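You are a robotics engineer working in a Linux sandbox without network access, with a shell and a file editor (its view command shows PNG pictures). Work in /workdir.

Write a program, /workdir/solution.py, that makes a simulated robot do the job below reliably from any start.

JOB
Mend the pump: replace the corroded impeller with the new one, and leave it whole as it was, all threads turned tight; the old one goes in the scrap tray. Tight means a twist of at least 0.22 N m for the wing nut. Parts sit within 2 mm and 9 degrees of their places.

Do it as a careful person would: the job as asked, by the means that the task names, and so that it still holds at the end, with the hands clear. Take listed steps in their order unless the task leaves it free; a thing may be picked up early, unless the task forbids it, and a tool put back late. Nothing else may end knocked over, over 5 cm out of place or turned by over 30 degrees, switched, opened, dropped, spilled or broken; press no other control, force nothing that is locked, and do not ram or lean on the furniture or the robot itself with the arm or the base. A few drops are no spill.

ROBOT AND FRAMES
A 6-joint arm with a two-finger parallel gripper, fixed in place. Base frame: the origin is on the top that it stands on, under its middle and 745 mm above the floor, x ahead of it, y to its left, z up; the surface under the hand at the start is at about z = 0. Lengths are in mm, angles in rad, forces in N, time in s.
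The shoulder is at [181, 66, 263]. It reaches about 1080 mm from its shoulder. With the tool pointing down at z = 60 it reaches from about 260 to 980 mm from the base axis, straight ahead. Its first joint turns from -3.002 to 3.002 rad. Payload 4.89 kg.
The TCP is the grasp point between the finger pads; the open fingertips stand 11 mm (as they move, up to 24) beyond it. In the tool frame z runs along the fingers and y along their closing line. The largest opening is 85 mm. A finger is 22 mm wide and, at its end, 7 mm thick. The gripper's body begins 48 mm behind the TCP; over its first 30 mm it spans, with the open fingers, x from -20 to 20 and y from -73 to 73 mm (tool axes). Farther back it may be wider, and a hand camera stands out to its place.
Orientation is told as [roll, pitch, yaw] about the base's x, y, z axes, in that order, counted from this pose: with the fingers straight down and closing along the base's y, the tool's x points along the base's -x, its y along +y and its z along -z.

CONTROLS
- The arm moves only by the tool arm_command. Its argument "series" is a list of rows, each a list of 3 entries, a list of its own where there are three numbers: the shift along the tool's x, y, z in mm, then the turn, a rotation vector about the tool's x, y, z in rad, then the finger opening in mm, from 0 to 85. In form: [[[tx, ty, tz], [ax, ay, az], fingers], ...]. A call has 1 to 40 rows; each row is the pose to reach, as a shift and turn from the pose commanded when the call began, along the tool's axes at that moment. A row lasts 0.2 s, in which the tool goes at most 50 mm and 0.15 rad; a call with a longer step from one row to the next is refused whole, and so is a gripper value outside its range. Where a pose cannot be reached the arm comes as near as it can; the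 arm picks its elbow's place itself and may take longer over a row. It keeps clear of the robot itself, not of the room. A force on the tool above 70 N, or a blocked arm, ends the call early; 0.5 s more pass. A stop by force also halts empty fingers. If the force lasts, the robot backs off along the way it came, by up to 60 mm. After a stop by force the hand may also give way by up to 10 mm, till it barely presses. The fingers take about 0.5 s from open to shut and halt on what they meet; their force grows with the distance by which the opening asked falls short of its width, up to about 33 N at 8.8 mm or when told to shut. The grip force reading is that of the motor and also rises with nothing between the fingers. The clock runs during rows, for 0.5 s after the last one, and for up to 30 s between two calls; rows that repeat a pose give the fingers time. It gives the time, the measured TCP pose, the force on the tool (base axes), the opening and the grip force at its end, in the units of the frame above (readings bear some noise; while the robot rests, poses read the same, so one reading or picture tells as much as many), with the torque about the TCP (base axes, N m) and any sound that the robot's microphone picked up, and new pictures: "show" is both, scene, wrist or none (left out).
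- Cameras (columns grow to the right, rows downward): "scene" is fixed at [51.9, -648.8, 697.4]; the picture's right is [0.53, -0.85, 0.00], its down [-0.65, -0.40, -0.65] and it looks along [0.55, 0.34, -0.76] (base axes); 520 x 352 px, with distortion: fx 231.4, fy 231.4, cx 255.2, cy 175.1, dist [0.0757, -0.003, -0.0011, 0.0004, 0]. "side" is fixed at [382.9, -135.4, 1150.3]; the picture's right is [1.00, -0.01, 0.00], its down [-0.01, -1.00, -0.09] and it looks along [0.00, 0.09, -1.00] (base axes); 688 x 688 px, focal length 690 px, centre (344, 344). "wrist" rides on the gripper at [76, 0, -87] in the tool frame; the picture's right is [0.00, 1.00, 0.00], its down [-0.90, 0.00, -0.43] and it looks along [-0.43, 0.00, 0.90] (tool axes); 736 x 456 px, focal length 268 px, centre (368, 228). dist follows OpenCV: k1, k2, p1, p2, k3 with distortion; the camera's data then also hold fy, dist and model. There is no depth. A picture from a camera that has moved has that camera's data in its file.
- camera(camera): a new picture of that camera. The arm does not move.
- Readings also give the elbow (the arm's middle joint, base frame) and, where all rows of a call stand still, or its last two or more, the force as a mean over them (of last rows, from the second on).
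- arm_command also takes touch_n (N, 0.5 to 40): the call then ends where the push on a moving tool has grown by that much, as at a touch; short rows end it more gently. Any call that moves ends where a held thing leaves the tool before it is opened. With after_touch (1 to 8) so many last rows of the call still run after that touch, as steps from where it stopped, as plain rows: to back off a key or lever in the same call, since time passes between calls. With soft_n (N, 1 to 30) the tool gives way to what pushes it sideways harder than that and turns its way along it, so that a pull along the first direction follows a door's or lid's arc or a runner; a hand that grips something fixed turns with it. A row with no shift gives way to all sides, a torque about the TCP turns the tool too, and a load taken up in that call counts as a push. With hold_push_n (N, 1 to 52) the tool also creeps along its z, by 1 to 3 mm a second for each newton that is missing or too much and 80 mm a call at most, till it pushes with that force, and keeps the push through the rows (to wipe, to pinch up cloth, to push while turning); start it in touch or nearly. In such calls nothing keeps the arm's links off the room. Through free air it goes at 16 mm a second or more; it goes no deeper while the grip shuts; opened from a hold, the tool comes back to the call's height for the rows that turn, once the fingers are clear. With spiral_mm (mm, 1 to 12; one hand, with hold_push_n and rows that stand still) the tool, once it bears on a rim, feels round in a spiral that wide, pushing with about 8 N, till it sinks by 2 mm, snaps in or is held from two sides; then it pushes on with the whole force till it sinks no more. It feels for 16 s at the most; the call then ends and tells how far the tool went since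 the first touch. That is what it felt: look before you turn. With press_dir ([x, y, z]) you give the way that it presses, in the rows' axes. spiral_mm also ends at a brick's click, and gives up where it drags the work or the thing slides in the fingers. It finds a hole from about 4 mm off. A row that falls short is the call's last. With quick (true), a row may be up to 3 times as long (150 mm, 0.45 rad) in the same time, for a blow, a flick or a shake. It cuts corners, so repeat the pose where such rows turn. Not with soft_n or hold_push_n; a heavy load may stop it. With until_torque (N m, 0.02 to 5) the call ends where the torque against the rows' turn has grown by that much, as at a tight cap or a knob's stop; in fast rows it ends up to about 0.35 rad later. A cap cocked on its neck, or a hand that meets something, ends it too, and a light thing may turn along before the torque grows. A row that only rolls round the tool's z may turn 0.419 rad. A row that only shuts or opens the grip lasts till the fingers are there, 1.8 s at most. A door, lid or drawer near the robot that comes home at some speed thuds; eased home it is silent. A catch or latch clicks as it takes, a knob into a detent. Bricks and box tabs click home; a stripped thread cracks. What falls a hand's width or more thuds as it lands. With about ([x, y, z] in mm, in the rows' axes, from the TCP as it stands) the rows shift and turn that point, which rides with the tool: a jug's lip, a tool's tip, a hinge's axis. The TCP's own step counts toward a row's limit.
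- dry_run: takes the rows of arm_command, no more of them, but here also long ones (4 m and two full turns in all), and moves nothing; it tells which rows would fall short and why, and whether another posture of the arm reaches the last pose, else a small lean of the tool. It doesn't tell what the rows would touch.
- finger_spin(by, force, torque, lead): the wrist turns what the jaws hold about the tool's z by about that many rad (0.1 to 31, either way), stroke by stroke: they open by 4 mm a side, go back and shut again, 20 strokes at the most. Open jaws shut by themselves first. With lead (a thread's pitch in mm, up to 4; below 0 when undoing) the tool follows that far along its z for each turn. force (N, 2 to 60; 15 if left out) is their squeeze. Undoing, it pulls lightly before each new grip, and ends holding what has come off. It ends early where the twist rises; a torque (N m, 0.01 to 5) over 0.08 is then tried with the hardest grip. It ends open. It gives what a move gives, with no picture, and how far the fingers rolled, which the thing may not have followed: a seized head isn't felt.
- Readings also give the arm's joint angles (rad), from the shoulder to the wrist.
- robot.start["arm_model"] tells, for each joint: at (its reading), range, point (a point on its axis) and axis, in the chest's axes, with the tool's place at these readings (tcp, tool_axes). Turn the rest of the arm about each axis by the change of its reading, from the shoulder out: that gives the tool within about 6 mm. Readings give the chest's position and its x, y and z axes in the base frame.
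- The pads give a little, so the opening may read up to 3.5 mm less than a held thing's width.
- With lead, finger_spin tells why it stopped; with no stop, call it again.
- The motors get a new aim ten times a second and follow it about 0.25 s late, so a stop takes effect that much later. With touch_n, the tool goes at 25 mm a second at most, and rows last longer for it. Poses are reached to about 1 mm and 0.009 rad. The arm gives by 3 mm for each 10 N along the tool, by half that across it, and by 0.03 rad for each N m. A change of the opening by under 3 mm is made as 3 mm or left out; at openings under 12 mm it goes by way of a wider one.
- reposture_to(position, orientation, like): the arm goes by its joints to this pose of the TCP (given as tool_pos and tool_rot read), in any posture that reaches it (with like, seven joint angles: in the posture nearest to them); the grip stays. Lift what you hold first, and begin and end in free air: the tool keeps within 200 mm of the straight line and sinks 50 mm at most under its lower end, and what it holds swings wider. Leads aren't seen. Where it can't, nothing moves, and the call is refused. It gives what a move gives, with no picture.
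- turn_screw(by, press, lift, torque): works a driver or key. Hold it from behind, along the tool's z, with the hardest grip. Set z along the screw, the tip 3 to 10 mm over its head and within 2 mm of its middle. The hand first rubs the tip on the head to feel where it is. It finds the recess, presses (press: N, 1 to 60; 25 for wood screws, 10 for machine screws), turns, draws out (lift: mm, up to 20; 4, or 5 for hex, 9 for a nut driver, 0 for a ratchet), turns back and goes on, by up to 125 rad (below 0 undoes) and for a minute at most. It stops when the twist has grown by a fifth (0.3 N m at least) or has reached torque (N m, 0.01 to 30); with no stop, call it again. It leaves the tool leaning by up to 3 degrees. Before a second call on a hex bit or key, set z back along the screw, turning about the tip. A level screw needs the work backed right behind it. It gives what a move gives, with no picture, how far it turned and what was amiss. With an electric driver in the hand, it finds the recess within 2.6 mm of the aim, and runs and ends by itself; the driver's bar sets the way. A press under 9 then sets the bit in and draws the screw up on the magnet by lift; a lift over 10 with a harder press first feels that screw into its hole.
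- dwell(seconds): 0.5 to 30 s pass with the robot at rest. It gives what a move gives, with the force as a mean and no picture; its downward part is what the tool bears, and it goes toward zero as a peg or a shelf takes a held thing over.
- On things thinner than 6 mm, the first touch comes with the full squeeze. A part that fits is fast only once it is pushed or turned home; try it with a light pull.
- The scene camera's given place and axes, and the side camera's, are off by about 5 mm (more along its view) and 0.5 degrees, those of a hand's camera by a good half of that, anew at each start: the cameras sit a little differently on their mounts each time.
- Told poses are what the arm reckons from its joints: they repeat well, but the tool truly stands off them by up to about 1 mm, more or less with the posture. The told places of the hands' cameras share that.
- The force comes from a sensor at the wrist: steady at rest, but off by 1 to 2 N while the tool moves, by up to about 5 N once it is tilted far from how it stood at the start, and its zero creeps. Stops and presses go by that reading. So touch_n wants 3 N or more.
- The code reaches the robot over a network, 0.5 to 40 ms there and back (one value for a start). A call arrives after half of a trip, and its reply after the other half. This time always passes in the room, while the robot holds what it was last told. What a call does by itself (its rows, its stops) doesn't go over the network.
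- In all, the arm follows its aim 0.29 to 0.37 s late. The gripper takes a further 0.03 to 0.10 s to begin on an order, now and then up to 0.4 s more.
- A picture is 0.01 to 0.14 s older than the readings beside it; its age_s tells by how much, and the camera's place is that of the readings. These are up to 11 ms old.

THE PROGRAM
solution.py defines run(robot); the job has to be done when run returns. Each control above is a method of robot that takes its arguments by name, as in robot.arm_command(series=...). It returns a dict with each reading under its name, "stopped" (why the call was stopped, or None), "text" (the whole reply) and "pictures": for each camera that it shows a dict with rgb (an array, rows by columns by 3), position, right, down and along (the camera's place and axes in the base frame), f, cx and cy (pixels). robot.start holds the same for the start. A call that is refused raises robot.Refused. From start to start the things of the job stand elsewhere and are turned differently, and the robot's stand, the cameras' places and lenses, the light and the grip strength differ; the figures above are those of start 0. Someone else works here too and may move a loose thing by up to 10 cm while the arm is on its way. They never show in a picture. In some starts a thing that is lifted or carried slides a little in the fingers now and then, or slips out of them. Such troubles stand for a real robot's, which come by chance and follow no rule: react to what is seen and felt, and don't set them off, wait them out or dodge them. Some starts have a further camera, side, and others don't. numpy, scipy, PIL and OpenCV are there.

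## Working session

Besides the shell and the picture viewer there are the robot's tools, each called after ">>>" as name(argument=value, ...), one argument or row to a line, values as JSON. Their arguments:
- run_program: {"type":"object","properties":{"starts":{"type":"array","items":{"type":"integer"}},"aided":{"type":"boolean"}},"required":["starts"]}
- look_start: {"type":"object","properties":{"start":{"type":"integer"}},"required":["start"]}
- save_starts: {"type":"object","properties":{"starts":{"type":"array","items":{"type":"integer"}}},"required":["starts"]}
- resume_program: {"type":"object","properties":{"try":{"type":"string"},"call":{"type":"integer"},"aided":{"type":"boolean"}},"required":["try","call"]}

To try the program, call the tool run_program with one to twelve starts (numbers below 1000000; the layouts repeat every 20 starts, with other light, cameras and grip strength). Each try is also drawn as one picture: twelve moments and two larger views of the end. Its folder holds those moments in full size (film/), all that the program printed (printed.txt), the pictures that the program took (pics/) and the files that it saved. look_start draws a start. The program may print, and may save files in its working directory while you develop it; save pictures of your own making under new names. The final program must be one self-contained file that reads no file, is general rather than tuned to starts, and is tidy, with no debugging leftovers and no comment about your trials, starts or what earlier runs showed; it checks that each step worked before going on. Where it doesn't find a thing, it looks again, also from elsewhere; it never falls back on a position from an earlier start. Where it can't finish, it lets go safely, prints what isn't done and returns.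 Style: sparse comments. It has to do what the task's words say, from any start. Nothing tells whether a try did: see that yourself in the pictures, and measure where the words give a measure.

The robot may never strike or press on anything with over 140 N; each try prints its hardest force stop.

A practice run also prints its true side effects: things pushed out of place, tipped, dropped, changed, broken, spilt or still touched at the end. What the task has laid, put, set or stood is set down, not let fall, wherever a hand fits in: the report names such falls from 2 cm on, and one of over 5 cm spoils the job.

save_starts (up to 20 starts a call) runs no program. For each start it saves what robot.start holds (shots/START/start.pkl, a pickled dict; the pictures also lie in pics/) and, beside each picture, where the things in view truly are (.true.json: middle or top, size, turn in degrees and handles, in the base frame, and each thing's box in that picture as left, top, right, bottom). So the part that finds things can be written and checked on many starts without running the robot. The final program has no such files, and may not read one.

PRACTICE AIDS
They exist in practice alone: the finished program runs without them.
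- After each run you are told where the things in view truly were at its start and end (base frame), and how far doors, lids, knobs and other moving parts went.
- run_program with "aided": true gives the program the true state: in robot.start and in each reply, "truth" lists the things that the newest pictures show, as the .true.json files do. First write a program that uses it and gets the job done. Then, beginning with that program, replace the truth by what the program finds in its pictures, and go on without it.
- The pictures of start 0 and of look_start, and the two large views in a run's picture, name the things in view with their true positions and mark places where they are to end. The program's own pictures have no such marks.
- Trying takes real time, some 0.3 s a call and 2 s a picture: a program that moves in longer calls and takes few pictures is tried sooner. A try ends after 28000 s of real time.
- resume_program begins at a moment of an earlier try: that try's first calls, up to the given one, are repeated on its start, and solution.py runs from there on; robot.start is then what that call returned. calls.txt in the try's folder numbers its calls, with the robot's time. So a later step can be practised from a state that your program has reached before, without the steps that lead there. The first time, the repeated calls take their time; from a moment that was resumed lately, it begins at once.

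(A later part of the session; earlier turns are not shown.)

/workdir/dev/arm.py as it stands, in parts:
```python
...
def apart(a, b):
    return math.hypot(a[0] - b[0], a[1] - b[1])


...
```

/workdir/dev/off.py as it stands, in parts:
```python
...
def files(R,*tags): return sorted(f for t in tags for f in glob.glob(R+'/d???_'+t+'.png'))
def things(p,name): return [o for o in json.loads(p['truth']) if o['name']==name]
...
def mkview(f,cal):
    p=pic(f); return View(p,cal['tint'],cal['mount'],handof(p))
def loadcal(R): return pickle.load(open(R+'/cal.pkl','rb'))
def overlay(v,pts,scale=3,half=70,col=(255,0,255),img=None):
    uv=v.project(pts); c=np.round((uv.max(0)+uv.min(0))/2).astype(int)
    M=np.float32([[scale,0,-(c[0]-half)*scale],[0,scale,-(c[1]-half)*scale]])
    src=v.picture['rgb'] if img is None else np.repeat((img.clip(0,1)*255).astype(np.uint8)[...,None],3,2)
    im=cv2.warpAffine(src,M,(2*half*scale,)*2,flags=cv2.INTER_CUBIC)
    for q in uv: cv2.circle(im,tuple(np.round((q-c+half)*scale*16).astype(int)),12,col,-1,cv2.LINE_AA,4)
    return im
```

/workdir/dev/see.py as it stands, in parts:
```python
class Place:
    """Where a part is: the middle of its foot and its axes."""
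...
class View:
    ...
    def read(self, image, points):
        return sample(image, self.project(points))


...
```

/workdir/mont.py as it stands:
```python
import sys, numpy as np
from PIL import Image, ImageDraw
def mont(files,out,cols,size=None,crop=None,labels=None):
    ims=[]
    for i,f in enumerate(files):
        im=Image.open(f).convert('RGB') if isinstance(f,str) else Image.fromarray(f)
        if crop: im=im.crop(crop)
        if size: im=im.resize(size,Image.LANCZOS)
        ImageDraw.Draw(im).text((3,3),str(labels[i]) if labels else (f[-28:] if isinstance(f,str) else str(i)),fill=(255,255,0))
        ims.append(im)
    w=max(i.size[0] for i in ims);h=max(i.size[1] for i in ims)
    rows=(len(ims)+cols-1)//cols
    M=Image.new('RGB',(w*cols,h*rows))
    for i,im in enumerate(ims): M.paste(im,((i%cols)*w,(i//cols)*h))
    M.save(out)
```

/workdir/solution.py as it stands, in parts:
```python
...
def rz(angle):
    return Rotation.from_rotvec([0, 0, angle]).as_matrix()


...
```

```bash
cd /workdir && cat dev/see.py && cat dev/off.py
```

```text
class Place:
    """Where a part is: the middle of its foot and its axes."""

    def __init__(self, pos, axes):
        self.pos, self.axes = np.array(pos, float), axes

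    @property
    def yaw(self):
        return math.atan2(self.axes[1, 0] - self.axes[0, 1], self.axes[0, 0] + self.axes[1, 1])

    @property
    def tilt(self):
        return math.acos(min(1.0, self.axes[2, 2]))

    def __call__(self, points):
        return self.pos + np.asarray(points, float) @ self.axes.T

    def local(self, points):
        return (np.asarray(points, float) - self.pos) @ self.axes

    def nudged(self, change, pivot=0.0):
        axes = turn(change[3:]) @ self.axes
        return Place(self.pos + change[:3] + pivot * (self.axes[:, 2] - axes[:, 2]), axes)


def circle(radius, z, n=36, centre=(0, 0), span=(0, 2 * PI)):
    t = span[0] + (np.arange(n) + 0.5) * (span[1] - span[0]) / n
    return np.stack([centre[0] + radius * np.cos(t), centre[1] + radius * np.sin(t), np.full(n, float(z))], 1)


def ramp(x, zero, one):
    return np.clip((x - zero) / (one - zero), 0, 1)


def chroma(rgb):
    logs = np.log(cv2.GaussianBlur(rgb.astype(np.float32), (0, 0), 0.6) + 8)
    return logs[..., 0] - logs[..., 1], logs[..., 2] - logs[..., 1]


def wood_tint(pictures):
    """The commonest mildly warm colour, which is the table's."""
    a, b = (np.concatenate([c.ravel() for c in cs]) for cs in zip(*(chroma(p["rgb"]) for p in pictures)))
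    warm = (a - b > 0.17) & (a - b < 0.52) & (np.abs(a + b) < 0.2)
    if warm.sum() < 500:
        return 0.15, -0.15
    counts, ea, eb = np.histogram2d(a[warm], b[warm], 40, [[-0.05, 0.35], [-0.35, 0.05]])
    i, j = np.unravel_index(ndimage.gaussian_filter(counts, 1.5).argmax(), counts.shape)
    return ea[i] + 0.005, eb[j] + 0.005


class View:
    """A picture with its camera, and maps of its materials."""

    def __init__(self, picture, tint, mount=np.zeros(6), hand=None):
        self.picture, self.mount = picture, mount
        self.told = Rotation.from_matrix([picture[k] for k in ("right", "down", "along")]).as_matrix()
        rgb = picture["rgb"].astype(np.float32)
        a, b = chroma(rgb)
        a, b = a - np.float32(tint[0]), b - np.float32(tint[1])
        self.light = rgb[..., 1]
        self.warmth = rgb[..., 0] * math.exp(-tint[0]) - rgb[..., 2] * math.exp(-tint[1])
        self.clear = np.ones(a.shape, np.float32)
        if hand is not None:
            for corners in hand_corners(hand.grip)[:FINGER_BOXES]:
                hull = cv2.convexHull(self.project(hand.pos + corners @ hand.axes.T).astype(np.float32))
                cv2.fillConvexPoly(self.clear, np.round(hull).astype(np.int32), 0)
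            self.clear = cv2.erode(self.clear, np.ones((9, 9), np.uint8))
        self.wood = ramp(np.hypot(a, b), 0.13, 0.07) * self.clear
        self.tan = ramp(np.hypot(a - 0.07, b + 0.21), 0.14, 0.08) * self.clear
        self.blue = ramp(b - a, 0.45, 0.7) * ramp(b, 0.15, 0.25) * self.clear
        self.brass = ramp(-b, 0.27, 0.4) * ramp(a, 0.36, 0.26) * self.clear
        self.red = ramp(a, 0.3, 0.45) * ramp(b, -0.2, -0.08) * self.clear
        self.green = ramp(-a, 0.17, 0.25) * ramp(-a - b, 0.1, 0.18) * ramp(b, -0.2, -0.1) * self.clear
        self.grey = (ramp(b - a, 0, 0.28) * ramp(b - a, 0.6, 0.4) * ramp(np.abs(a + b), 0.25, 0.15) * self.clear)

    def camera(self, mount=None):
        mount = self.mount if mount is None else mount
        return self.picture["position"] + mount[:3] @ self.told, turn(mount[3:]) @ self.told

    @property
    def origin(self):
        return self.camera()[0]

    def project(self, points, mount=None):
        origin, axes = self.camera(mount)
        p = self.picture
        q = (np.asarray(points, float) - origin) @ axes.T
        depth = np.maximum(q[..., 2], 1e-3)
        x, y = np.clip(q[..., 0] / depth, -30, 30), np.clip(q[..., 1] / depth, -30, 30)
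        if p.get("dist") is not None:
            k1, k2, p1, p2, k3 = p["dist"]
            r2 = np.minimum(x * x + y * y, 3)
            radial = 1 + r2 * (k1 + r2 * (k2 + r2 * k3))
            x, y = (x * radial + 2 * p1 * x * y + p2 * (r2 + 2 * x * x),
                    y * radial + p1 * (r2 + 2 * y * y) + 2 * p2 * x * y)
        return np.stack([p["cx"] + p["f"] * x - 0.5, p["cy"] + (p.get("fy") or p["f"]) * y - 0.5], -1)

    def ray(self, uv):
        p = self.picture
        ray = np.array([(uv[0] + 0.5 - p["cx"]) / p["f"], (uv[1] + 0.5 - p["cy"]) / p["f"], 1]) @ self.camera()[1]
        return ray / np.linalg.norm(ray)

    def onto(self, point, z):
        """The point at height z that lies on the same line of sight."""
        origin = self.origin
        return origin + (point - origin) * (z - origin[2]) / (point[2] - origin[2])

    def read(self, image, points):
        return sample(image, self.project(points))


def sample(image, uv):
    values = ndimage.map_coordinates(image, [uv[..., 1].ravel(), uv[..., 0].ravel()], order=1)
    return values.reshape(uv.shape[:-1])


def lattice(centre, half, cell):
    t = np.arange(-round(half / cell), round(half / cell) + 1) * cell
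    x, y = np.meshgrid(t, t, indexing="ij")
    return np.stack([x, y, 0 * x], -1) + centre


def disc(radius, cell, inner=-1.0):
    r = np.linalg.norm(lattice(np.zeros(3), radius, cell), axis=-1)
    kernel = ((r <= radius) & (r > inner)).astype(np.float32)
    return kernel / kernel.sum()


def spread(image, kernel):
    return cv2.filter2D(image.astype(np.float32), -1, kernel, borderType=cv2.BORDER_CONSTANT)


def peaks(score, points, least, gap, most=6):
    score, found = score.copy(), []
    while len(found) < most and score.max() > least:
        i = np.unravel_index(score.argmax(), score.shape)
        found.append((float(score[i]), points[i]))
        score[np.linalg.norm(points - points[i], axis=-1) < gap] = -1
    return found


def find_pump(views):
    """Likely places of the pump's axis: a blue column on a tan board with bare table round it."""
    points = lattice(np.zeros(3), 900, 10)
    column = np.vstack([circle(25, z, 4) for z in (70, 105, 140, 170)])
    total = np.zeros(points.shape[:2])
    for view in views:
        def share(image, shape, where):
            return view.read(image, where[..., None, :] + shape).mean(-1)
        blue = view.read(cv2.blur(view.blue, (5, 5)), points + 140 * UP) > 0.3
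        near = points[blue]
        total[blue] += (share(view.blue, column, near) ** 2 * (0.05 + share(view.tan, circle(68, 16, 24), near))
                        * (0.05 + share(view.wood, circle(150, 0, 24), near)))
    return [point for _, point in peaks(total, points, 0.01, 120, 3)]


def find_ring(view, centre, half):
    """The cover's brass ring at the height of centre: (score, place of its middle)."""
    points = lattice(centre, half, 1.0)
    band = spread(view.read(np.maximum(view.warmth, 0) / (view.light + 20), points).clip(0, 0.4) / 0.4,
                  disc(15, 1, 12))
    rim = spread(view.read(view.blue, points), disc(20, 1, 17))
    core = spread(view.read(view.brass + view.tan, points), disc(9, 1))
    return (peaks(band * rim * (1 - core), points, 0, 50, 1) or [(0, centre)])[0]


class Outline:
    """Edges of a part. Seen from above, the named picture is higher to the left of each edge."""

    def __init__(self, *runs):
        self.points = np.vstack([(run[1:] + run[:-1]) / 2 for _, run in runs])
        self.ahead = np.vstack([run[1:] for _, run in runs])
        self.images = np.concatenate([[name] * (len(run) - 1) for name, run in runs])

    def snap(self, view, project, reach):
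        uv = project(self.points)
        along = project(self.ahead) - uv
        normal = np.stack([-along[:, 1], along[:, 0]], 1) / np.linalg.norm(along, axis=1)[:, None]
        steps = np.arange(-reach - 2, reach + 2.1, 0.5)
        lines = uv[:, None] + normal[:, None] * steps[:, None]
        values = np.where((self.images == "light")[:, None], sample(view.light, lines), sample(view.warmth, lines))
        drop = -ndimage.gaussian_filter1d(values, 1.5, axis=1, order=1, mode="nearest")
        best = 4 + (drop * np.exp(-0.5 * (steps / (1.3 * reach)) ** 2))[:, 4:-4].argmax(1)
        before, top, after = (drop[np.arange(len(uv)), best + k] for k in (-1, 0, 1))
        bend = np.maximum(2 * top - before - after, 1e-6)
        offset = steps[best] + 0.25 * np.clip((after - before) / bend, -1, 1)
        good = (top > 1.2) & (top >= np.maximum(before, after)) & (sample(view.clear, lines).min(1) > 0.5)
        return uv + normal * offset[:, None], normal, good


def fit_outline(views, outline, project, freedom, reaches=(6, 3, 2)):
    """Parameters that lay the outline on its edges, and the share of its points that then lie on one."""
    freedom = np.array(freedom, float)
    x = np.zeros(len(freedom))
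    for reach in reaches:
        snaps = [outline.snap(view, lambda p: project(x * freedom, view, p), reach) for view in views]

        def misses(y):
            return np.concatenate([((project(y * freedom, view, outline.points) - uv) * normal).sum(1)[good]
                                   for view, (uv, normal, good) in zip(views, snaps)])
        x = optimize.least_squares(lambda y: np.r_[np.arcsinh(misses(y) / 0.3), y], x, x_scale=1.0).x
    return x * freedom, float((np.abs(misses(x)) < 0.8).sum() / (len(views) * len(outline.points)))


def fit_place(views, outline, guess, freedom, pivot=0.0, reaches=(6, 3, 2)):
    change, share = fit_outline(views, outline, lambda x, view, p: view.project(guess.nudged(x, pivot)(p)),
                                freedom, reaches)
    return guess.nudged(change, pivot), share


def calibrate(views, centre):
    """The hand camera's error of mounting and the pump's axis, from the ring seen from many sides."""
    def project(x, view, points):
        return view.project(centre + [x[6], x[7], 0] + points * (1 + x[8]), x[:6])
    ring = Outline(("warmth", circle(15, 0, 49, span=(0, 2 * PI * 49 / 48))))
    x, share = fit_outline(views, ring, project, [4, 4, 4, 0.006, 0.006, 0.006, 10, 10, 0.02], (12, 8, 4, 2))
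    return x[:6], centre + [x[6], x[7], 0], share
import sys,json,glob,time,os,pickle
sys.path.insert(0,'/workdir')
from PIL import Image
from mont import mont
for part in ('arm','see','parts','plan'):
    if os.path.exists('/workdir/dev/%s.py'%part): exec(open('/workdir/dev/%s.py'%part).read())
np.set_printoptions(precision=2,suppress=True,linewidth=200)
def pic(f):
    d=json.load(open(f.replace('.png','.json')))
    p={k:(np.array(v,float) if isinstance(v,list) else v) for k,v in d.items()}
    p['rgb']=np.array(Image.open(f).convert('RGB')); return p
def handof(p):
    A=Rotation.from_euler('xyz',p['tool_rot']).as_matrix(); y=math.atan2(A[1,0]-A[0,1],A[0,0]+A[1,1])
    return Pose(p['tool_pos'],y,p['width'],Rotation.from_matrix(A@rz(-y)).as_rotvec())
def files(R,*tags): return sorted(f for t in tags for f in glob.glob(R+'/d???_'+t+'.png'))
def things(p,name): return [o for o in json.loads(p['truth']) if o['name']==name]
def tplace(o):
    y=math.radians(o['yaw']); q=np.array(o.get('centre',o.get('top')),float)
    if o['name']=='pump cover': q=q+rz(y)@[0,15,0]
    if 'centre' in o: q[2]-=o['size'][2]/2
    return Place(q,rz(y))
RUNS=sorted(glob.glob('/workdir/runs/01[567]_*'))
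def mkview(f,cal):
    p=pic(f); return View(p,cal['tint'],cal['mount'],handof(p))
def loadcal(R): return pickle.load(open(R+'/cal.pkl','rb'))
def overlay(v,pts,scale=3,half=70,col=(255,0,255),img=None):
    uv=v.project(pts); c=np.round((uv.max(0)+uv.min(0))/2).astype(int)
    M=np.float32([[scale,0,-(c[0]-half)*scale],[0,scale,-(c[1]-half)*scale]])
    src=v.picture['rgb'] if img is None else np.repeat((img.clip(0,1)*255).astype(np.uint8)[...,None],3,2)
    im=cv2.warpAffine(src,M,(2*half*scale,)*2,flags=cv2.INTER_CUBIC)
    for q in uv: cv2.circle(im,tuple(np.round((q-c+half)*scale*16).astype(int)),12,col,-1,cv2.LINE_AA,4)
    return im
```

```bash
cd /workdir && cat dev/collect2.py && cat mont.py
```

```text
import json
from PIL import Image
CARRY=265
def truth(rep,name):
    return [o for o in rep['truth'] if o['name']==name]
def tpose(o):
    y=math.radians(o['yaw']); q=np.array(o.get('centre',o.get('top')),float)
    if o['name']=='pump cover' and o['tilt']<20: q=q+rz(y)@[0,15,0]
    return q,y
SPEC={'wing nut':(36,24,4,PI),'pump cover':(54,64,40,2*PI),'new impeller':(35.5,50,24,0.5),'corroded impeller':(35.5,50,24,0.5)}
class Job:
    def __init__(s,robot):
        s.a=Arm(robot); s.k=0
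    def say(s,*t):
        L=s.a.last; print('%6.1f'%L['time_s'],*t,'| pos',L['tool_pos'],'w',L['width'],(L['stopped'] or '')[:40],{k:v for k,v in L.items() if not k.startswith('stopped') and k not in ('time_s','tool_pos','tool_rot','ft_force','torque','width','finger_force','joint angles','elbow','chest position','chest axes','pictures','text','stopped','truth','mean force',"joints allow a turn about the tool's z of")} or '')
    def shot(s,tag):
        if 'wrist' not in (s.a.last.get('pictures') or {}):
            s.say('NOPIC',tag); s.a.move(s.a.cmd,show='wrist')
        L=s.a.last; p=L['pictures']['wrist']
        name='d%03d_%s'%(s.k,tag); s.k+=1
        Image.fromarray(p['rgb']).save(name+'.png')
        d={k:(v.tolist() if hasattr(v,'tolist') else v) for k,v in p.items() if k!='rgb'}
        d.update(tool_pos=L['tool_pos'],tool_rot=L['tool_rot'],width=L['width'],truth=json.dumps(L['truth']))
        json.dump(d,open(name+'.json','w'))
    def go(s,pos,yaw=None,g=None,tag=None,**kw):
        a=s.a; a.trim()
        p=Pose(pos,a.cmd.yaw if yaw is None else yaw,a.cmd.grip if g is None else g)
        if tag: kw['show']='wrist'
        if not (a.travel(p,**kw) if apart(p.pos,a.cmd.pos)>120 else a.move(p,**kw)): s.say('HALT',tag)
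        if tag: s.shot(tag)
    def over(s,q,z,yaw,ahead=0): return at(q,z)+heading(yaw)*(76-ahead)
    def near_yaw(s,q,yaw,period): return min(s.a.yaws(q,yaw,period),key=lambda y:abs(y-s.a.neutral(q)))
    def get(s,name,near):
        t=truth(s.a.last,name)
        if not t:
            s.a.move(s.a.cmd,show='both'); t=truth(s.a.last,name)
        o=min(t,key=lambda o:apart(tpose(o)[0],near)); q,y=tpose(o)
        if apart(q,near)>2.5 or o.get('tilt',0)>2: s.say('MOVED',name,np.round(near),'->',o)
        return q,y,o.get('tilt',0)
    def rel(s,name,tag):
        now=s.a.now
        for o in sorted(truth(s.a.last,name),key=lambda o:np.linalg.norm(np.array(o['centre'])-now.pos))[:1]:
            q,y=tpose(o); d=rz(-now.yaw)@(q-now.pos)
            odd=np.linalg.norm(d-[0,0,{'wing nut':-24.8,'pump cover':-28}.get(name,-22.5)])>2.2 or o['tilt']>2
            if odd: s.say('  held',tag,name,d.round(1),'dyaw',round(math.degrees(wrap(y-now.yaw)),1),'tilt',o['tilt'])
            return d,wrap(y-now.yaw)
        s.say('  held',tag,name,'not seen'); return np.zeros(3),0
    def lost(s,name): return s.a.width<SPEC[name][2]-2
    def carry(s,name,q,z,yaw):
        p=s.a.cmd.pos; d=at(q-p,0); t=np.clip((s.c-p)@d/max(d@d,1),0,1); gap=apart(p+t*d,s.c)
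        h={'wing nut':218 if gap>62 else 245,'pump cover':238}.get(name,220)
        s.go(at(p,h)); s.rel(name,'up')
        if s.lost(name) or s.a.halted: return None
        s.go(at(q,h),yaw)
        if s.lost(name) or s.a.halted: return None
        s.go(at(q,z),tag='held'); r=s.rel(name,'down')
        return None if s.lost(name) else r
    def pick(s,name,q):
        z,g,w,per=SPEC[name]
        for k in range(4):
            s.go(at(s.a.cmd.pos,CARRY),g=g)
            y=s.a.neutral(q)
            s.go(s.over(q,CARRY,y,30),y,tag='far_'+name[:3]); q,ty,tilt=s.get(name,q)
            if tilt>20 or q[2]>40:
                z0=q[2]+60 if apart(q,s.c)>190 else 235
                for dy in (0,1.5,-1.5):
                    s.go(at(q,CARRY),y+dy,85); s.go(s.over(q,z0,y+dy,70 if apart(q,s.c)>190 else 20),tag='tipped'); s.go(at(q,CARRY))
                s.say('TIPPED',truth(s.a.last,name))
                raise Trouble('tipped')
            if per>1: y=s.near_yaw(q,ty,PI)
            else: y=s.near_yaw(q,ty,PI/2)
            if apart(q,s.c)<230:
                y=max(s.a.yaws(q,ty,PI if per>1 else PI/2),key=lambda y:math.cos(y-bearing(s.c-q))-0.1*abs(y-s.a.neutral(q)))
            s.go(at(q,CARRY),y)
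            s.go(at(q,z+70),tag='mid_'+name[:3]); q2,_,_=s.get(name,q)
            if apart(q,q2)>3: q=q2; continue
            s.go(at(q,z+25),tag='near_'+name[:3]); q2,_,_=s.get(name,q)
            if apart(q,q2)>3: q=q2; continue
            s.go(at(q,z),touch_n=6); s.a.grip(0,show='wrist'); s.shot('grip_'+name[:3]); s.rel(name,'grip')
            if not s.lost(name): return
        raise Trouble('no pick')
    def recover(s,name):
        s.say('DROPPED',name); s.a.robot.dwell(seconds=1.5); s.a.move(s.a.cmd,show='both'); s.shot('dropped'); s.say(truth(s.a.last,name))
        s.pick(name,s.a.cmd.pos)
    def put(s,name,q,z):
        while True:
            y=s.near_yaw(q,s.a.cmd.yaw,0.1)
            if s.carry(name,q,z+18,y): break
            s.recover(name)
        s.a.move(s.a.cmd.but(pos=at(q,z-6)),touch_n=3,step=2); pass
        s.a.grip(SPEC[name][1])
        s.go(at(q,z+40),tag='put'); s.get(name,q)
        s.go(at(q,CARRY))
    def regrip(s,n,z,y0,y1):
        p=Pose(at(n,z),y0,16)
        return [s.a.cmd.but(grip=16)]*2+[p.raised(16)]*2+[p.raised(16).but(yaw=y1)]*2+[p.but(yaw=y1)]*2+[p.but(yaw=y1,grip=0)]*3
    def undo(s,n):
        a=s.a; Y=s.near_yaw(n,s.Y,PI); lo=a.neutral(n)-PI/2
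        s.go(at(n,CARRY),Y,18); s.go(at(n,222),tag='nut_on')
        z=196
        s.go(at(n,z),touch_n=5); a.grip(0)
        z+=(lo+PI-Y)/2/PI
        a.move(a.cmd,Pose(at(n,z),lo+PI,0))
        for i in range(14):
            rows=s.regrip(n,z,lo+PI,lo)+[Pose(at(n,z+.5),lo+PI,0)]
            z+=.5
            if i>9: rows+=[Pose(at(n,z+2.5),lo+PI,0)]*3
            if not a.move(*rows): s.say('HALT stroke')
            if i>9 and a.force[2]>-2.5: break
        s.say('off',i)
    def screw(s,n):
        a=s.a; Y0=min(a.yaws(n,s.Y+math.radians(62),PI),key=lambda y:abs(y-a.neutral(n)-PI/2))
        while True:
            r=s.carry('wing nut',n,220,Y0)
            if r: break
            s.recover('wing nut')
        d=rz(Y0)@r[0]; dz=r[0][2]+25
        a.settle(Pose(at(n-d,211-dz),Y0,0))
        a.move(a.cmd,a.cmd,hold_push_n=8,spiral_mm=4,show='wrist'); s.shot('spiral'); s.rel('wing nut','sp')
        a.grip(16); s.go(at(n,222),tag='nut_set')
        z=201.5; s.go(at(n,z+.5)); a.grip(0); a.move(Pose(at(n,z-.7),Y0,0))
        for i in range(16):
            if i: a.move(*s.regrip(n,z,Y0-PI,Y0))
            z-=.5
            if not a.move(a.cmd,Pose(at(n,z-.7*(i==0)),Y0-PI,0),until_torque=0.15): break
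            if i==0:
                a.move(*[Pose(at(n,z+2.5),Y0-PI,0)]*3); s.say('pull',a.force)
        s.say('seat',i,round(math.degrees(Y0-a.cmd.yaw)))
        for i in range(16):
            p=a.cmd.but(yaw=a.cmd.yaw-0.07); a.move(p,p)
            if a.last['torque'][2]>0.36: break
        s.say('tight',i)
        a.grip(18); s.go(at(n,222),tag='nut_done'); s.go(at(n,CARRY))
    def main(s):
        a=s.a
        T={o['name']:o for o in a.last['truth']}
        nuts=[np.array(o['centre']) for o in a.last['truth'] if o['name']=='wing nut']
        c=s.c=at((nuts[0]+nuts[1]+np.array(T['corroded impeller']['centre']))/3,0)
        Y=s.Y=math.radians(T['pump cover']['yaw'])
        u=rz(Y)@[1,0,0]; v=rz(Y)@[0,1,0]
        j=a.neutral(c)
        for d in (0,-1.9,1.9):
            s.go(s.over(c,400,j+d,40),j+d,85,tag='over')
        for d,z,ah in ((1.57,250,0),(0.6,300,70),(0,235,10),(-0.7,300,0),(-1.57,250,60)):
            s.go(s.over(c,z,Y+d,ah),Y+d,tag='cal')
        new=at(T['new impeller']['centre'],0); tray=at(T['scrap tray inside']['top'],0)
        def spot(others,r):
            L=[]
            for du in range(-60,400,20):
                for dv in range(-200,130,20):
                    q=c+u*du+v*dv
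                    if apart(q,c)<r or not 400<np.linalg.norm(q)<850: continue
                    L.append((min([apart(q,o) for o in others]+[190])-0.3*apart(q,c)+min(0,bearing(q)+1.25)*300,q))
            for _,q in sorted(L,key=lambda t:-t[0]):
                if a.reaches(Pose(at(q,CARRY),a.neutral(q),60),Pose(at(q,30),a.neutral(q),60)): return q
        qc=spot([new,tray],230); q1=spot([new,tray,qc],200); q2=spot([new,tray,qc,q1],200)
        s.say('spots',qc,q1,q2)
        s.undo(c+68*u); s.put('wing nut',q1,36)
        s.undo(c-68*u); s.put('wing nut',q2,36)
        s.go(at(c,CARRY),Y,64); s.go(at(c,240),tag='cover_on')
        s.go(at(c,204)); a.grip(0,show='wrist'); s.shot('grip_cover_on'); s.rel('pump cover','grip')
        s.go(at(c,234),step=6); s.put('pump cover',qc,54)
        s.go(s.over(c,CARRY,Y,20),Y,50,tag='open'); s.go(at(c,222),tag='old_on')
        s.go(at(c,187)); a.grip(0,show='wrist'); s.shot('grip_old'); s.rel('corroded impeller','grip')
        s.go(at(c,217),step=6); s.go(at(c,CARRY))
        s.go(s.over(tray,CARRY,Y,20),tag='tray'); tray,_,_=s.get('scrap tray inside',tray)
        s.put('corroded impeller',tray,39.5)
        s.go(s.over(c,CARRY,Y,20),Y,50); s.go(s.over(c,235,Y,20),tag='bare')
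        s.pick('new impeller',new)
        while True:
            d,dy=s.rel('new impeller','x')
            r=s.carry('new impeller',c,218,s.near_yaw(c,Y-dy,PI/2))
            if r: break
            s.recover('new impeller')
        y=a.cmd.yaw+wrap(Y-r[1]-a.cmd.yaw,PI/2); d=rz(y)@r[0]
        a.settle(Pose(at(c-d,216),y,0))
        a.move(a.cmd.but(pos=at(c-d,180)),touch_n=4,step=2,show='wrist'); s.shot('inserted'); s.rel('new impeller','in')
        a.grip(50); s.go(at(c,222),tag='new_on')
        s.pick('pump cover',qc)
        while True:
            d,dy=s.rel('pump cover','x')
            r=s.carry('pump cover',c,236,s.near_yaw(c,Y-dy,2*PI))
            if r: break
            s.recover('pump cover')
        y=a.cmd.yaw+wrap(Y-r[1]-a.cmd.yaw); d=rz(y)@r[0]
        a.settle(Pose(at(c-d,232),y,0))
        a.move(a.cmd.but(pos=at(c-d,196)),touch_n=6,step=2,show='wrist'); s.shot('covered'); s.rel('pump cover','in')
        a.grip(64); s.go(at(c,240),tag='cover_back')
        for q,n in ((q2,c-68*u),(q1,c+68*u)):
            s.pick('wing nut',q); s.screw(n)
        s.go(s.over(c,330,Y,0),Y,85,tag='end')
def run(robot):
    try: Job(robot).main()
    except Trouble as e: print('TROUBLE',e)
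import sys, numpy as np
from PIL import Image, ImageDraw
def mont(files,out,cols,size=None,crop=None,labels=None):
    ims=[]
    for i,f in enumerate(files):
        im=Image.open(f).convert('RGB') if isinstance(f,str) else Image.fromarray(f)
        if crop: im=im.crop(crop)
        if size: im=im.resize(size,Image.LANCZOS)
        ImageDraw.Draw(im).text((3,3),str(labels[i]) if labels else (f[-28:] if isinstance(f,str) else str(i)),fill=(255,255,0))
        ims.append(im)
    w=max(i.size[0] for i in ims);h=max(i.size[1] for i in ims)
    rows=(len(ims)+cols-1)//cols
    M=Image.new('RGB',(w*cols,h*rows))
    for i,im in enumerate(ims): M.paste(im,((i%cols)*w,(i//cols)*h))
    M.save(out)
```

```bash
cd /workdir && ls runs/017_start4 | grep png | tr '\n' ' ' && cat dev/t5.py && python3 -c "
from mont import mont
import glob
R='runs/017_start4/'
fs=sorted(glob.glob(R+'d*_over.png'))+sorted(glob.glob(R+'d*_cal.png'))+sorted(glob.glob(R+'d*_nut_on.png'))[:1]
mont(fs,'v/a.png',3,size=(613,380))
"
```

```text
d000_over.png d001_over.png d002_over.png d003_cal.png d004_cal.png d005_cal.png d006_cal.png d007_cal.png d008_nut_on.png d009_held.png d010_put.png d011_nut_on.png d012_held.png d013_put.png d014_cover_on.png d015_grip_cover_on.png d016_held.png d017_put.png d018_open.png d019_old_on.png d020_grip_old.png d021_tray.png d022_held.png d023_put.png d024_bare.png d025_far_new.png d026_mid_new.png d027_near_new.png d028_grip_new.png d029_held.png d030_inserted.png d031_new_on.png d032_far_pum.png d033_mid_pum.png d034_near_pum.png d035_grip_pum.png d036_held.png d037_covered.png d038_cover_back.png d039_far_win.png d040_mid_win.png d041_near_win.png d042_grip_win.png d043_held.png d044_spiral.png d045_nut_set.png d046_nut_done.png d047_far_win.png d048_mid_win.png d049_near_win.png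 d050_grip_win.png d051_held.png d052_spiral.png d053_nut_set.png d054_nut_done.png d055_end.png film.png exec(open('/workdir/dev/off.py').read())
for s in range(20):
    st=pickle.load(open(f'shots/{s}/start.pkl','rb'))
    T=[o for f in glob.glob(f'shots/{s}/pics/*.true.json') for o in json.load(open(f))['things'] if o['name']=='pump cover'][0]
    c=tplace(T).pos; out=[]
    V={k:View(p,wood_tint([p]),hand=Pose(st['tool_pos'],0,85) if k=='wrist' else None) for k,p in st['pictures'].items()}
    for ks in (['scene'],['side'],['wrist'],['scene','wrist'],list(V)):
        t=time.time(); r=find_pump([V[k] for k in ks]); out.append([round(apart(q,c)) for q in r])
    print(s,out,round(time.time()-t,2))
for R in RUNS:
    P=[pic(f) for f in files(R,'over','cal')]; tint=wood_tint(P[:3])
    V=[View(p,tint,hand=handof(p)) for p in P]
    c=tplace(things(P[0],'pump cover')[0]).pos
    t=time.time()
    sc,q=find_ring(V[0],at(c+[20,-30,0],202),90)
    m,cc,sh=calibrate(V,q)
    print(R[14:],'ring %.2f'%sc,q-at(c,202),'mount',m[:3],m[3:]*1000,'c',cc-at(c,202),'share %.2f'%sh,round(time.time()-t,1),np.round(tint,2))
    pickle.dump(dict(tint=tint,mount=m,c=cc),open(R+'/cal.pkl','wb'))
```

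View /workdir/v/a.png

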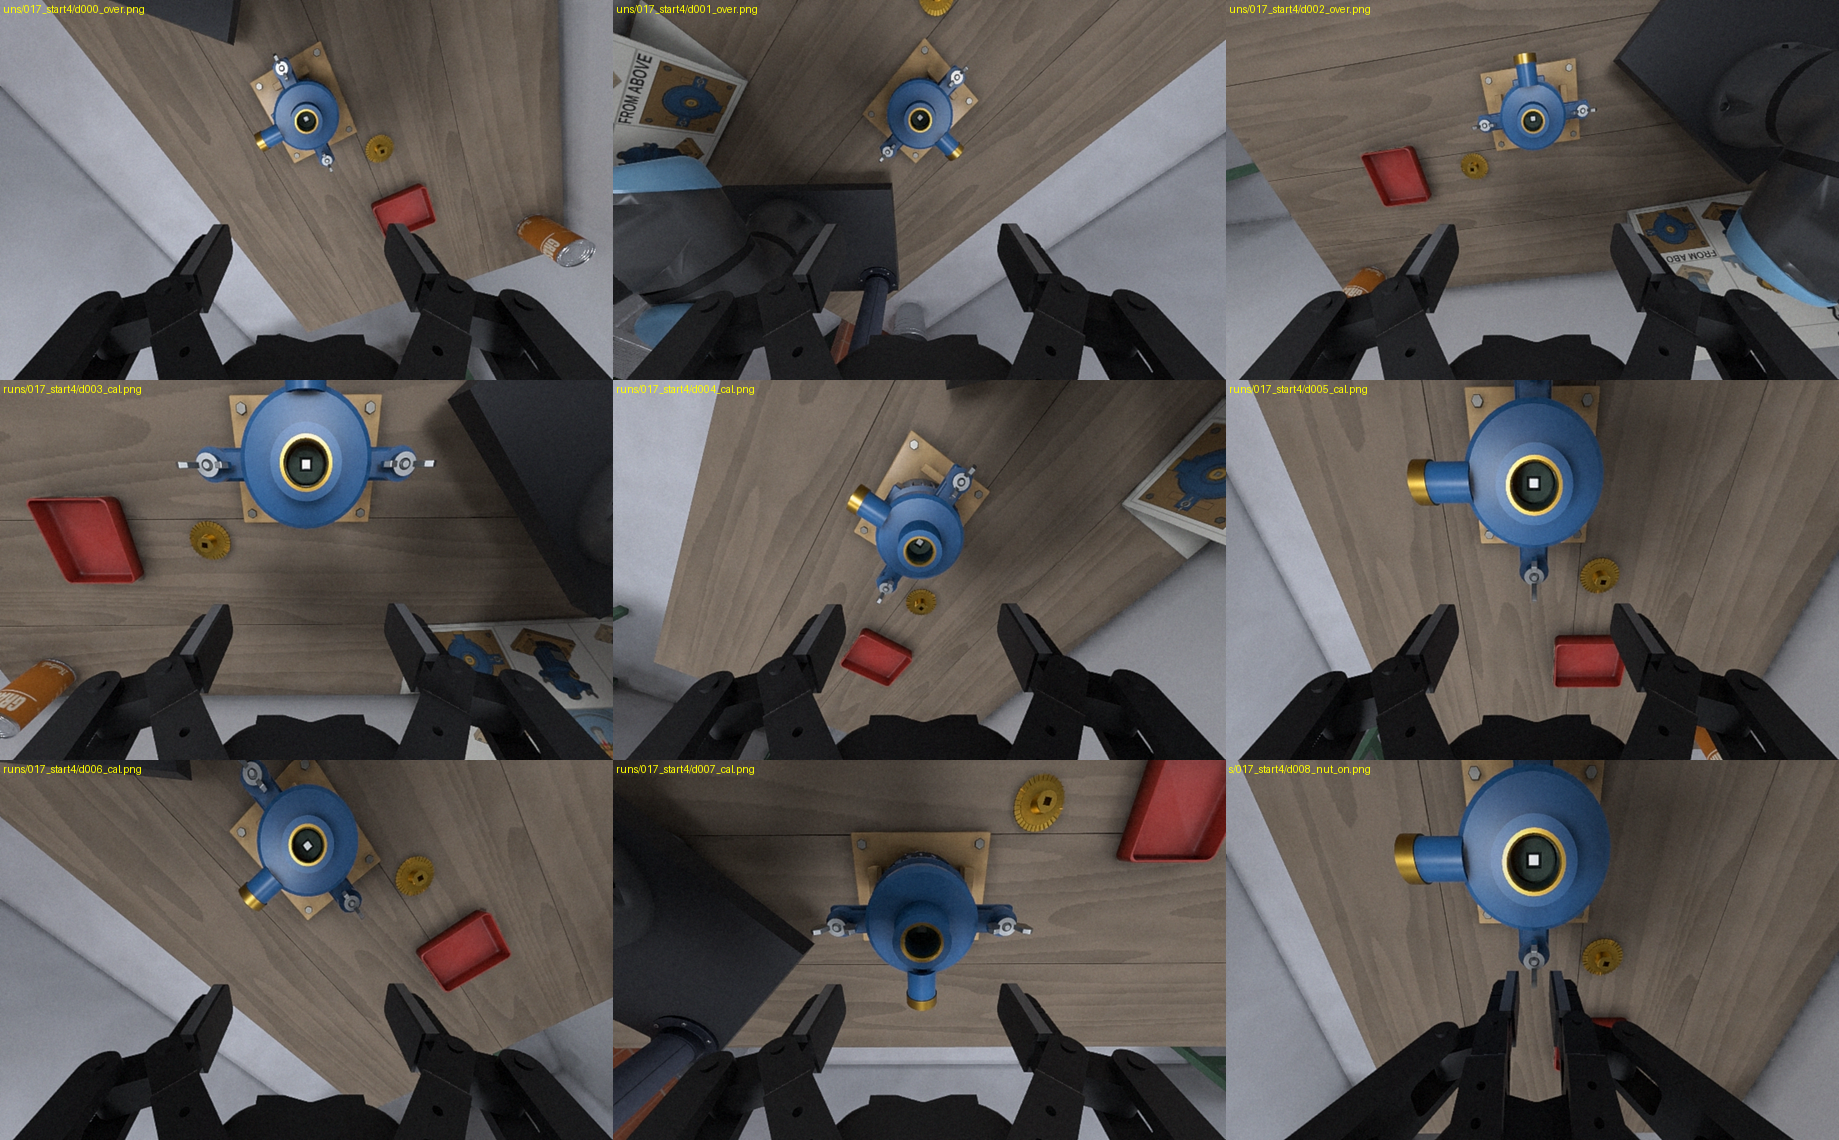

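```bash
cd /workdir && cat > dev/t6.py <<'EOF'
exec(open('/workdir/dev/off.py').read())
ims=[];lab=[]
def nutplace(o):
    return Place(np.array(o['centre'],float)-[0,0,11],rz(math.radians(o['yaw'])))
for R,tags in (('runs/017_start4',('nut_on','far_win','mid_win','near_win','nut_set')),('runs/017_start7',('nut_on','far_win','mid_win')),('runs/017_start10',('tipped',)),('runs/017_start13',('tipped',))):
    cal=loadcal(R)
    for t in tags:
        for f in files(R,t)[:2 if t=='tipped' else 1]:
            v=mkview(f,cal); p=v.picture
            o=min(things(p,'wing nut'),key=lambda o:apart(o['centre'],p['tool_pos']))
            pts=np.array([o['centre']],float)
            ims+=[overlay(v,pts,4,32),overlay(v,pts,4,32,img=v.grey)];lab+=[R[9:]+t,str(o['tilt'])]
            if t=='tipped': print(o)
mont(ims,'v/a.png',6,labels=lab)
EOF
python3 dev/t6.py
```

```text
{'name': 'wing nut', 'centre': [107.0, -448.0, 6.0], 'size': [34.0, 15.0, 22.0], 'yaw': 156.0, 'tilt': 115, 'foot_top_z': [-5.0, 18.0]}
{'name': 'wing nut', 'centre': [107.0, -448.0, 6.0], 'size': [34.0, 15.0, 22.0], 'yaw': 156.0, 'tilt': 115, 'foot_top_z': [-5.0, 18.0]}
{'name': 'wing nut', 'centre': [217.0, -566.0, 178.0], 'size': [34.0, 15.0, 22.0], 'yaw': -5.0, 'tilt': 30, 'foot_top_z': [159.0, 197.0]}
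{'name': 'wing nut', 'centre': [217.0, -566.0, 178.0], 'size': [34.0, 15.0, 22.0], 'yaw': -5.0, 'tilt': 30, 'foot_top_z': [159.0, 197.0]}
```

View /workdir/v/a.png

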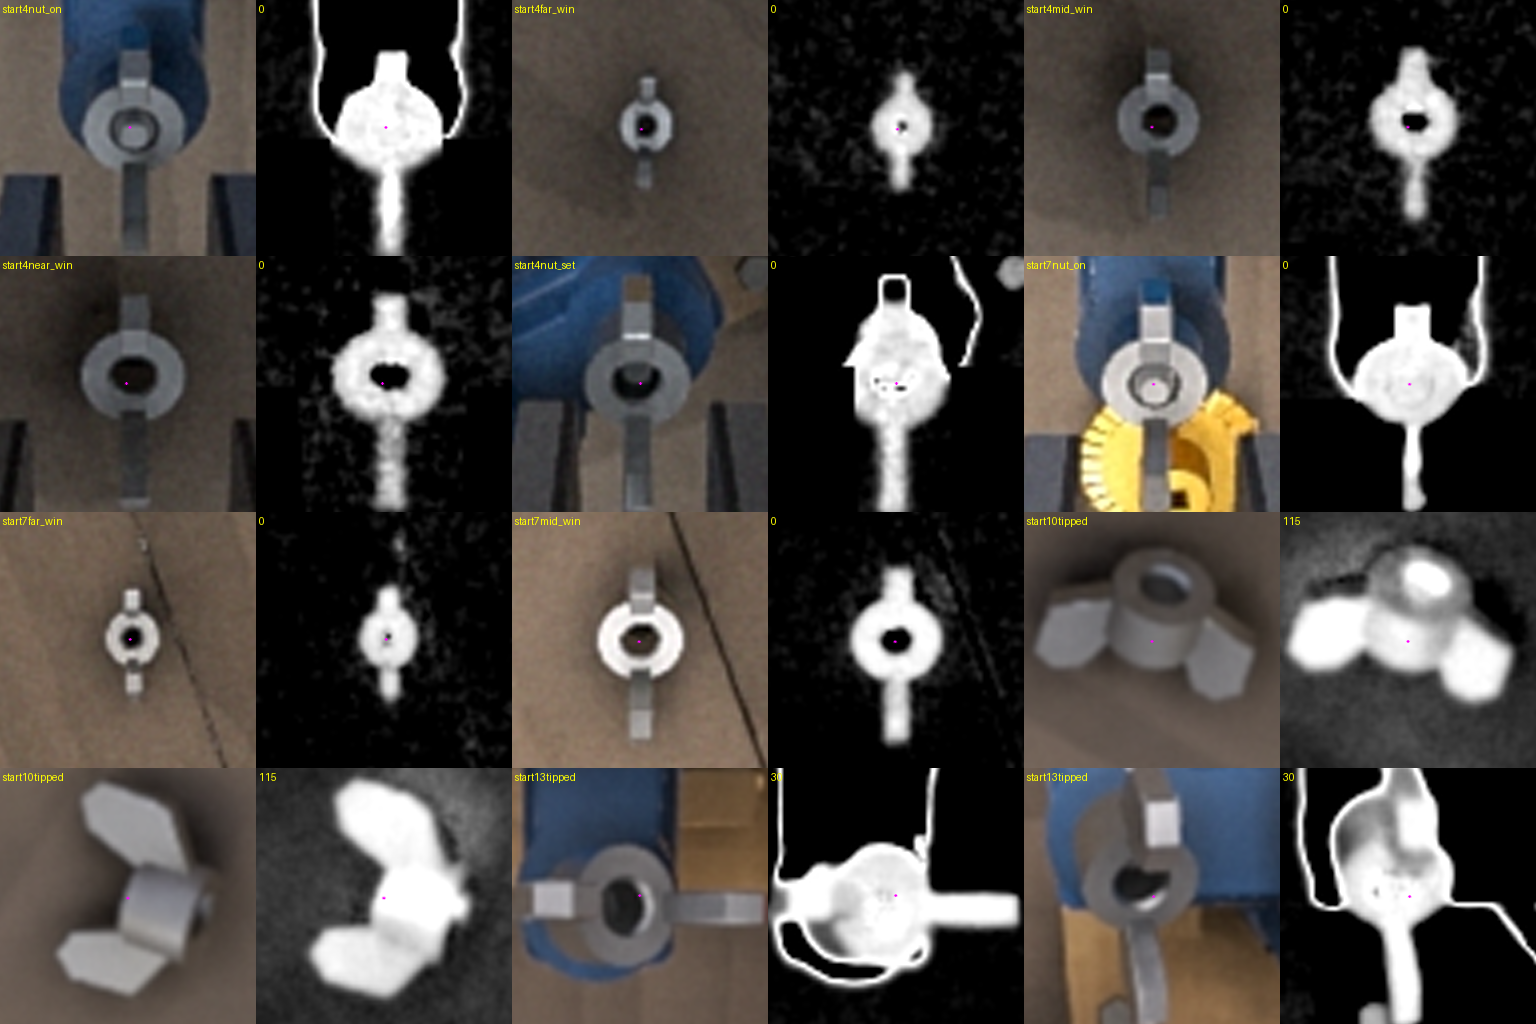

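```bash
cd /workdir && python3 -c "
from mont import mont
import glob
R='runs/017_start4/'
fs=[sorted(glob.glob(R+'d*_'+t+'.png'))[0] for t in 'cover_on grip_cover_on far_pum mid_pum grip_pum old_on bare far_new mid_new near_new grip_new new_on'.split()]
fs.insert(5,R+'d036_held.png'); fs.insert(12,R+'d029_held.png'); fs.append(R+'d023_put.png')
mont(fs,'v/a.png',5,crop=(188,0,548,340))
"
```

```text
(no output)
```

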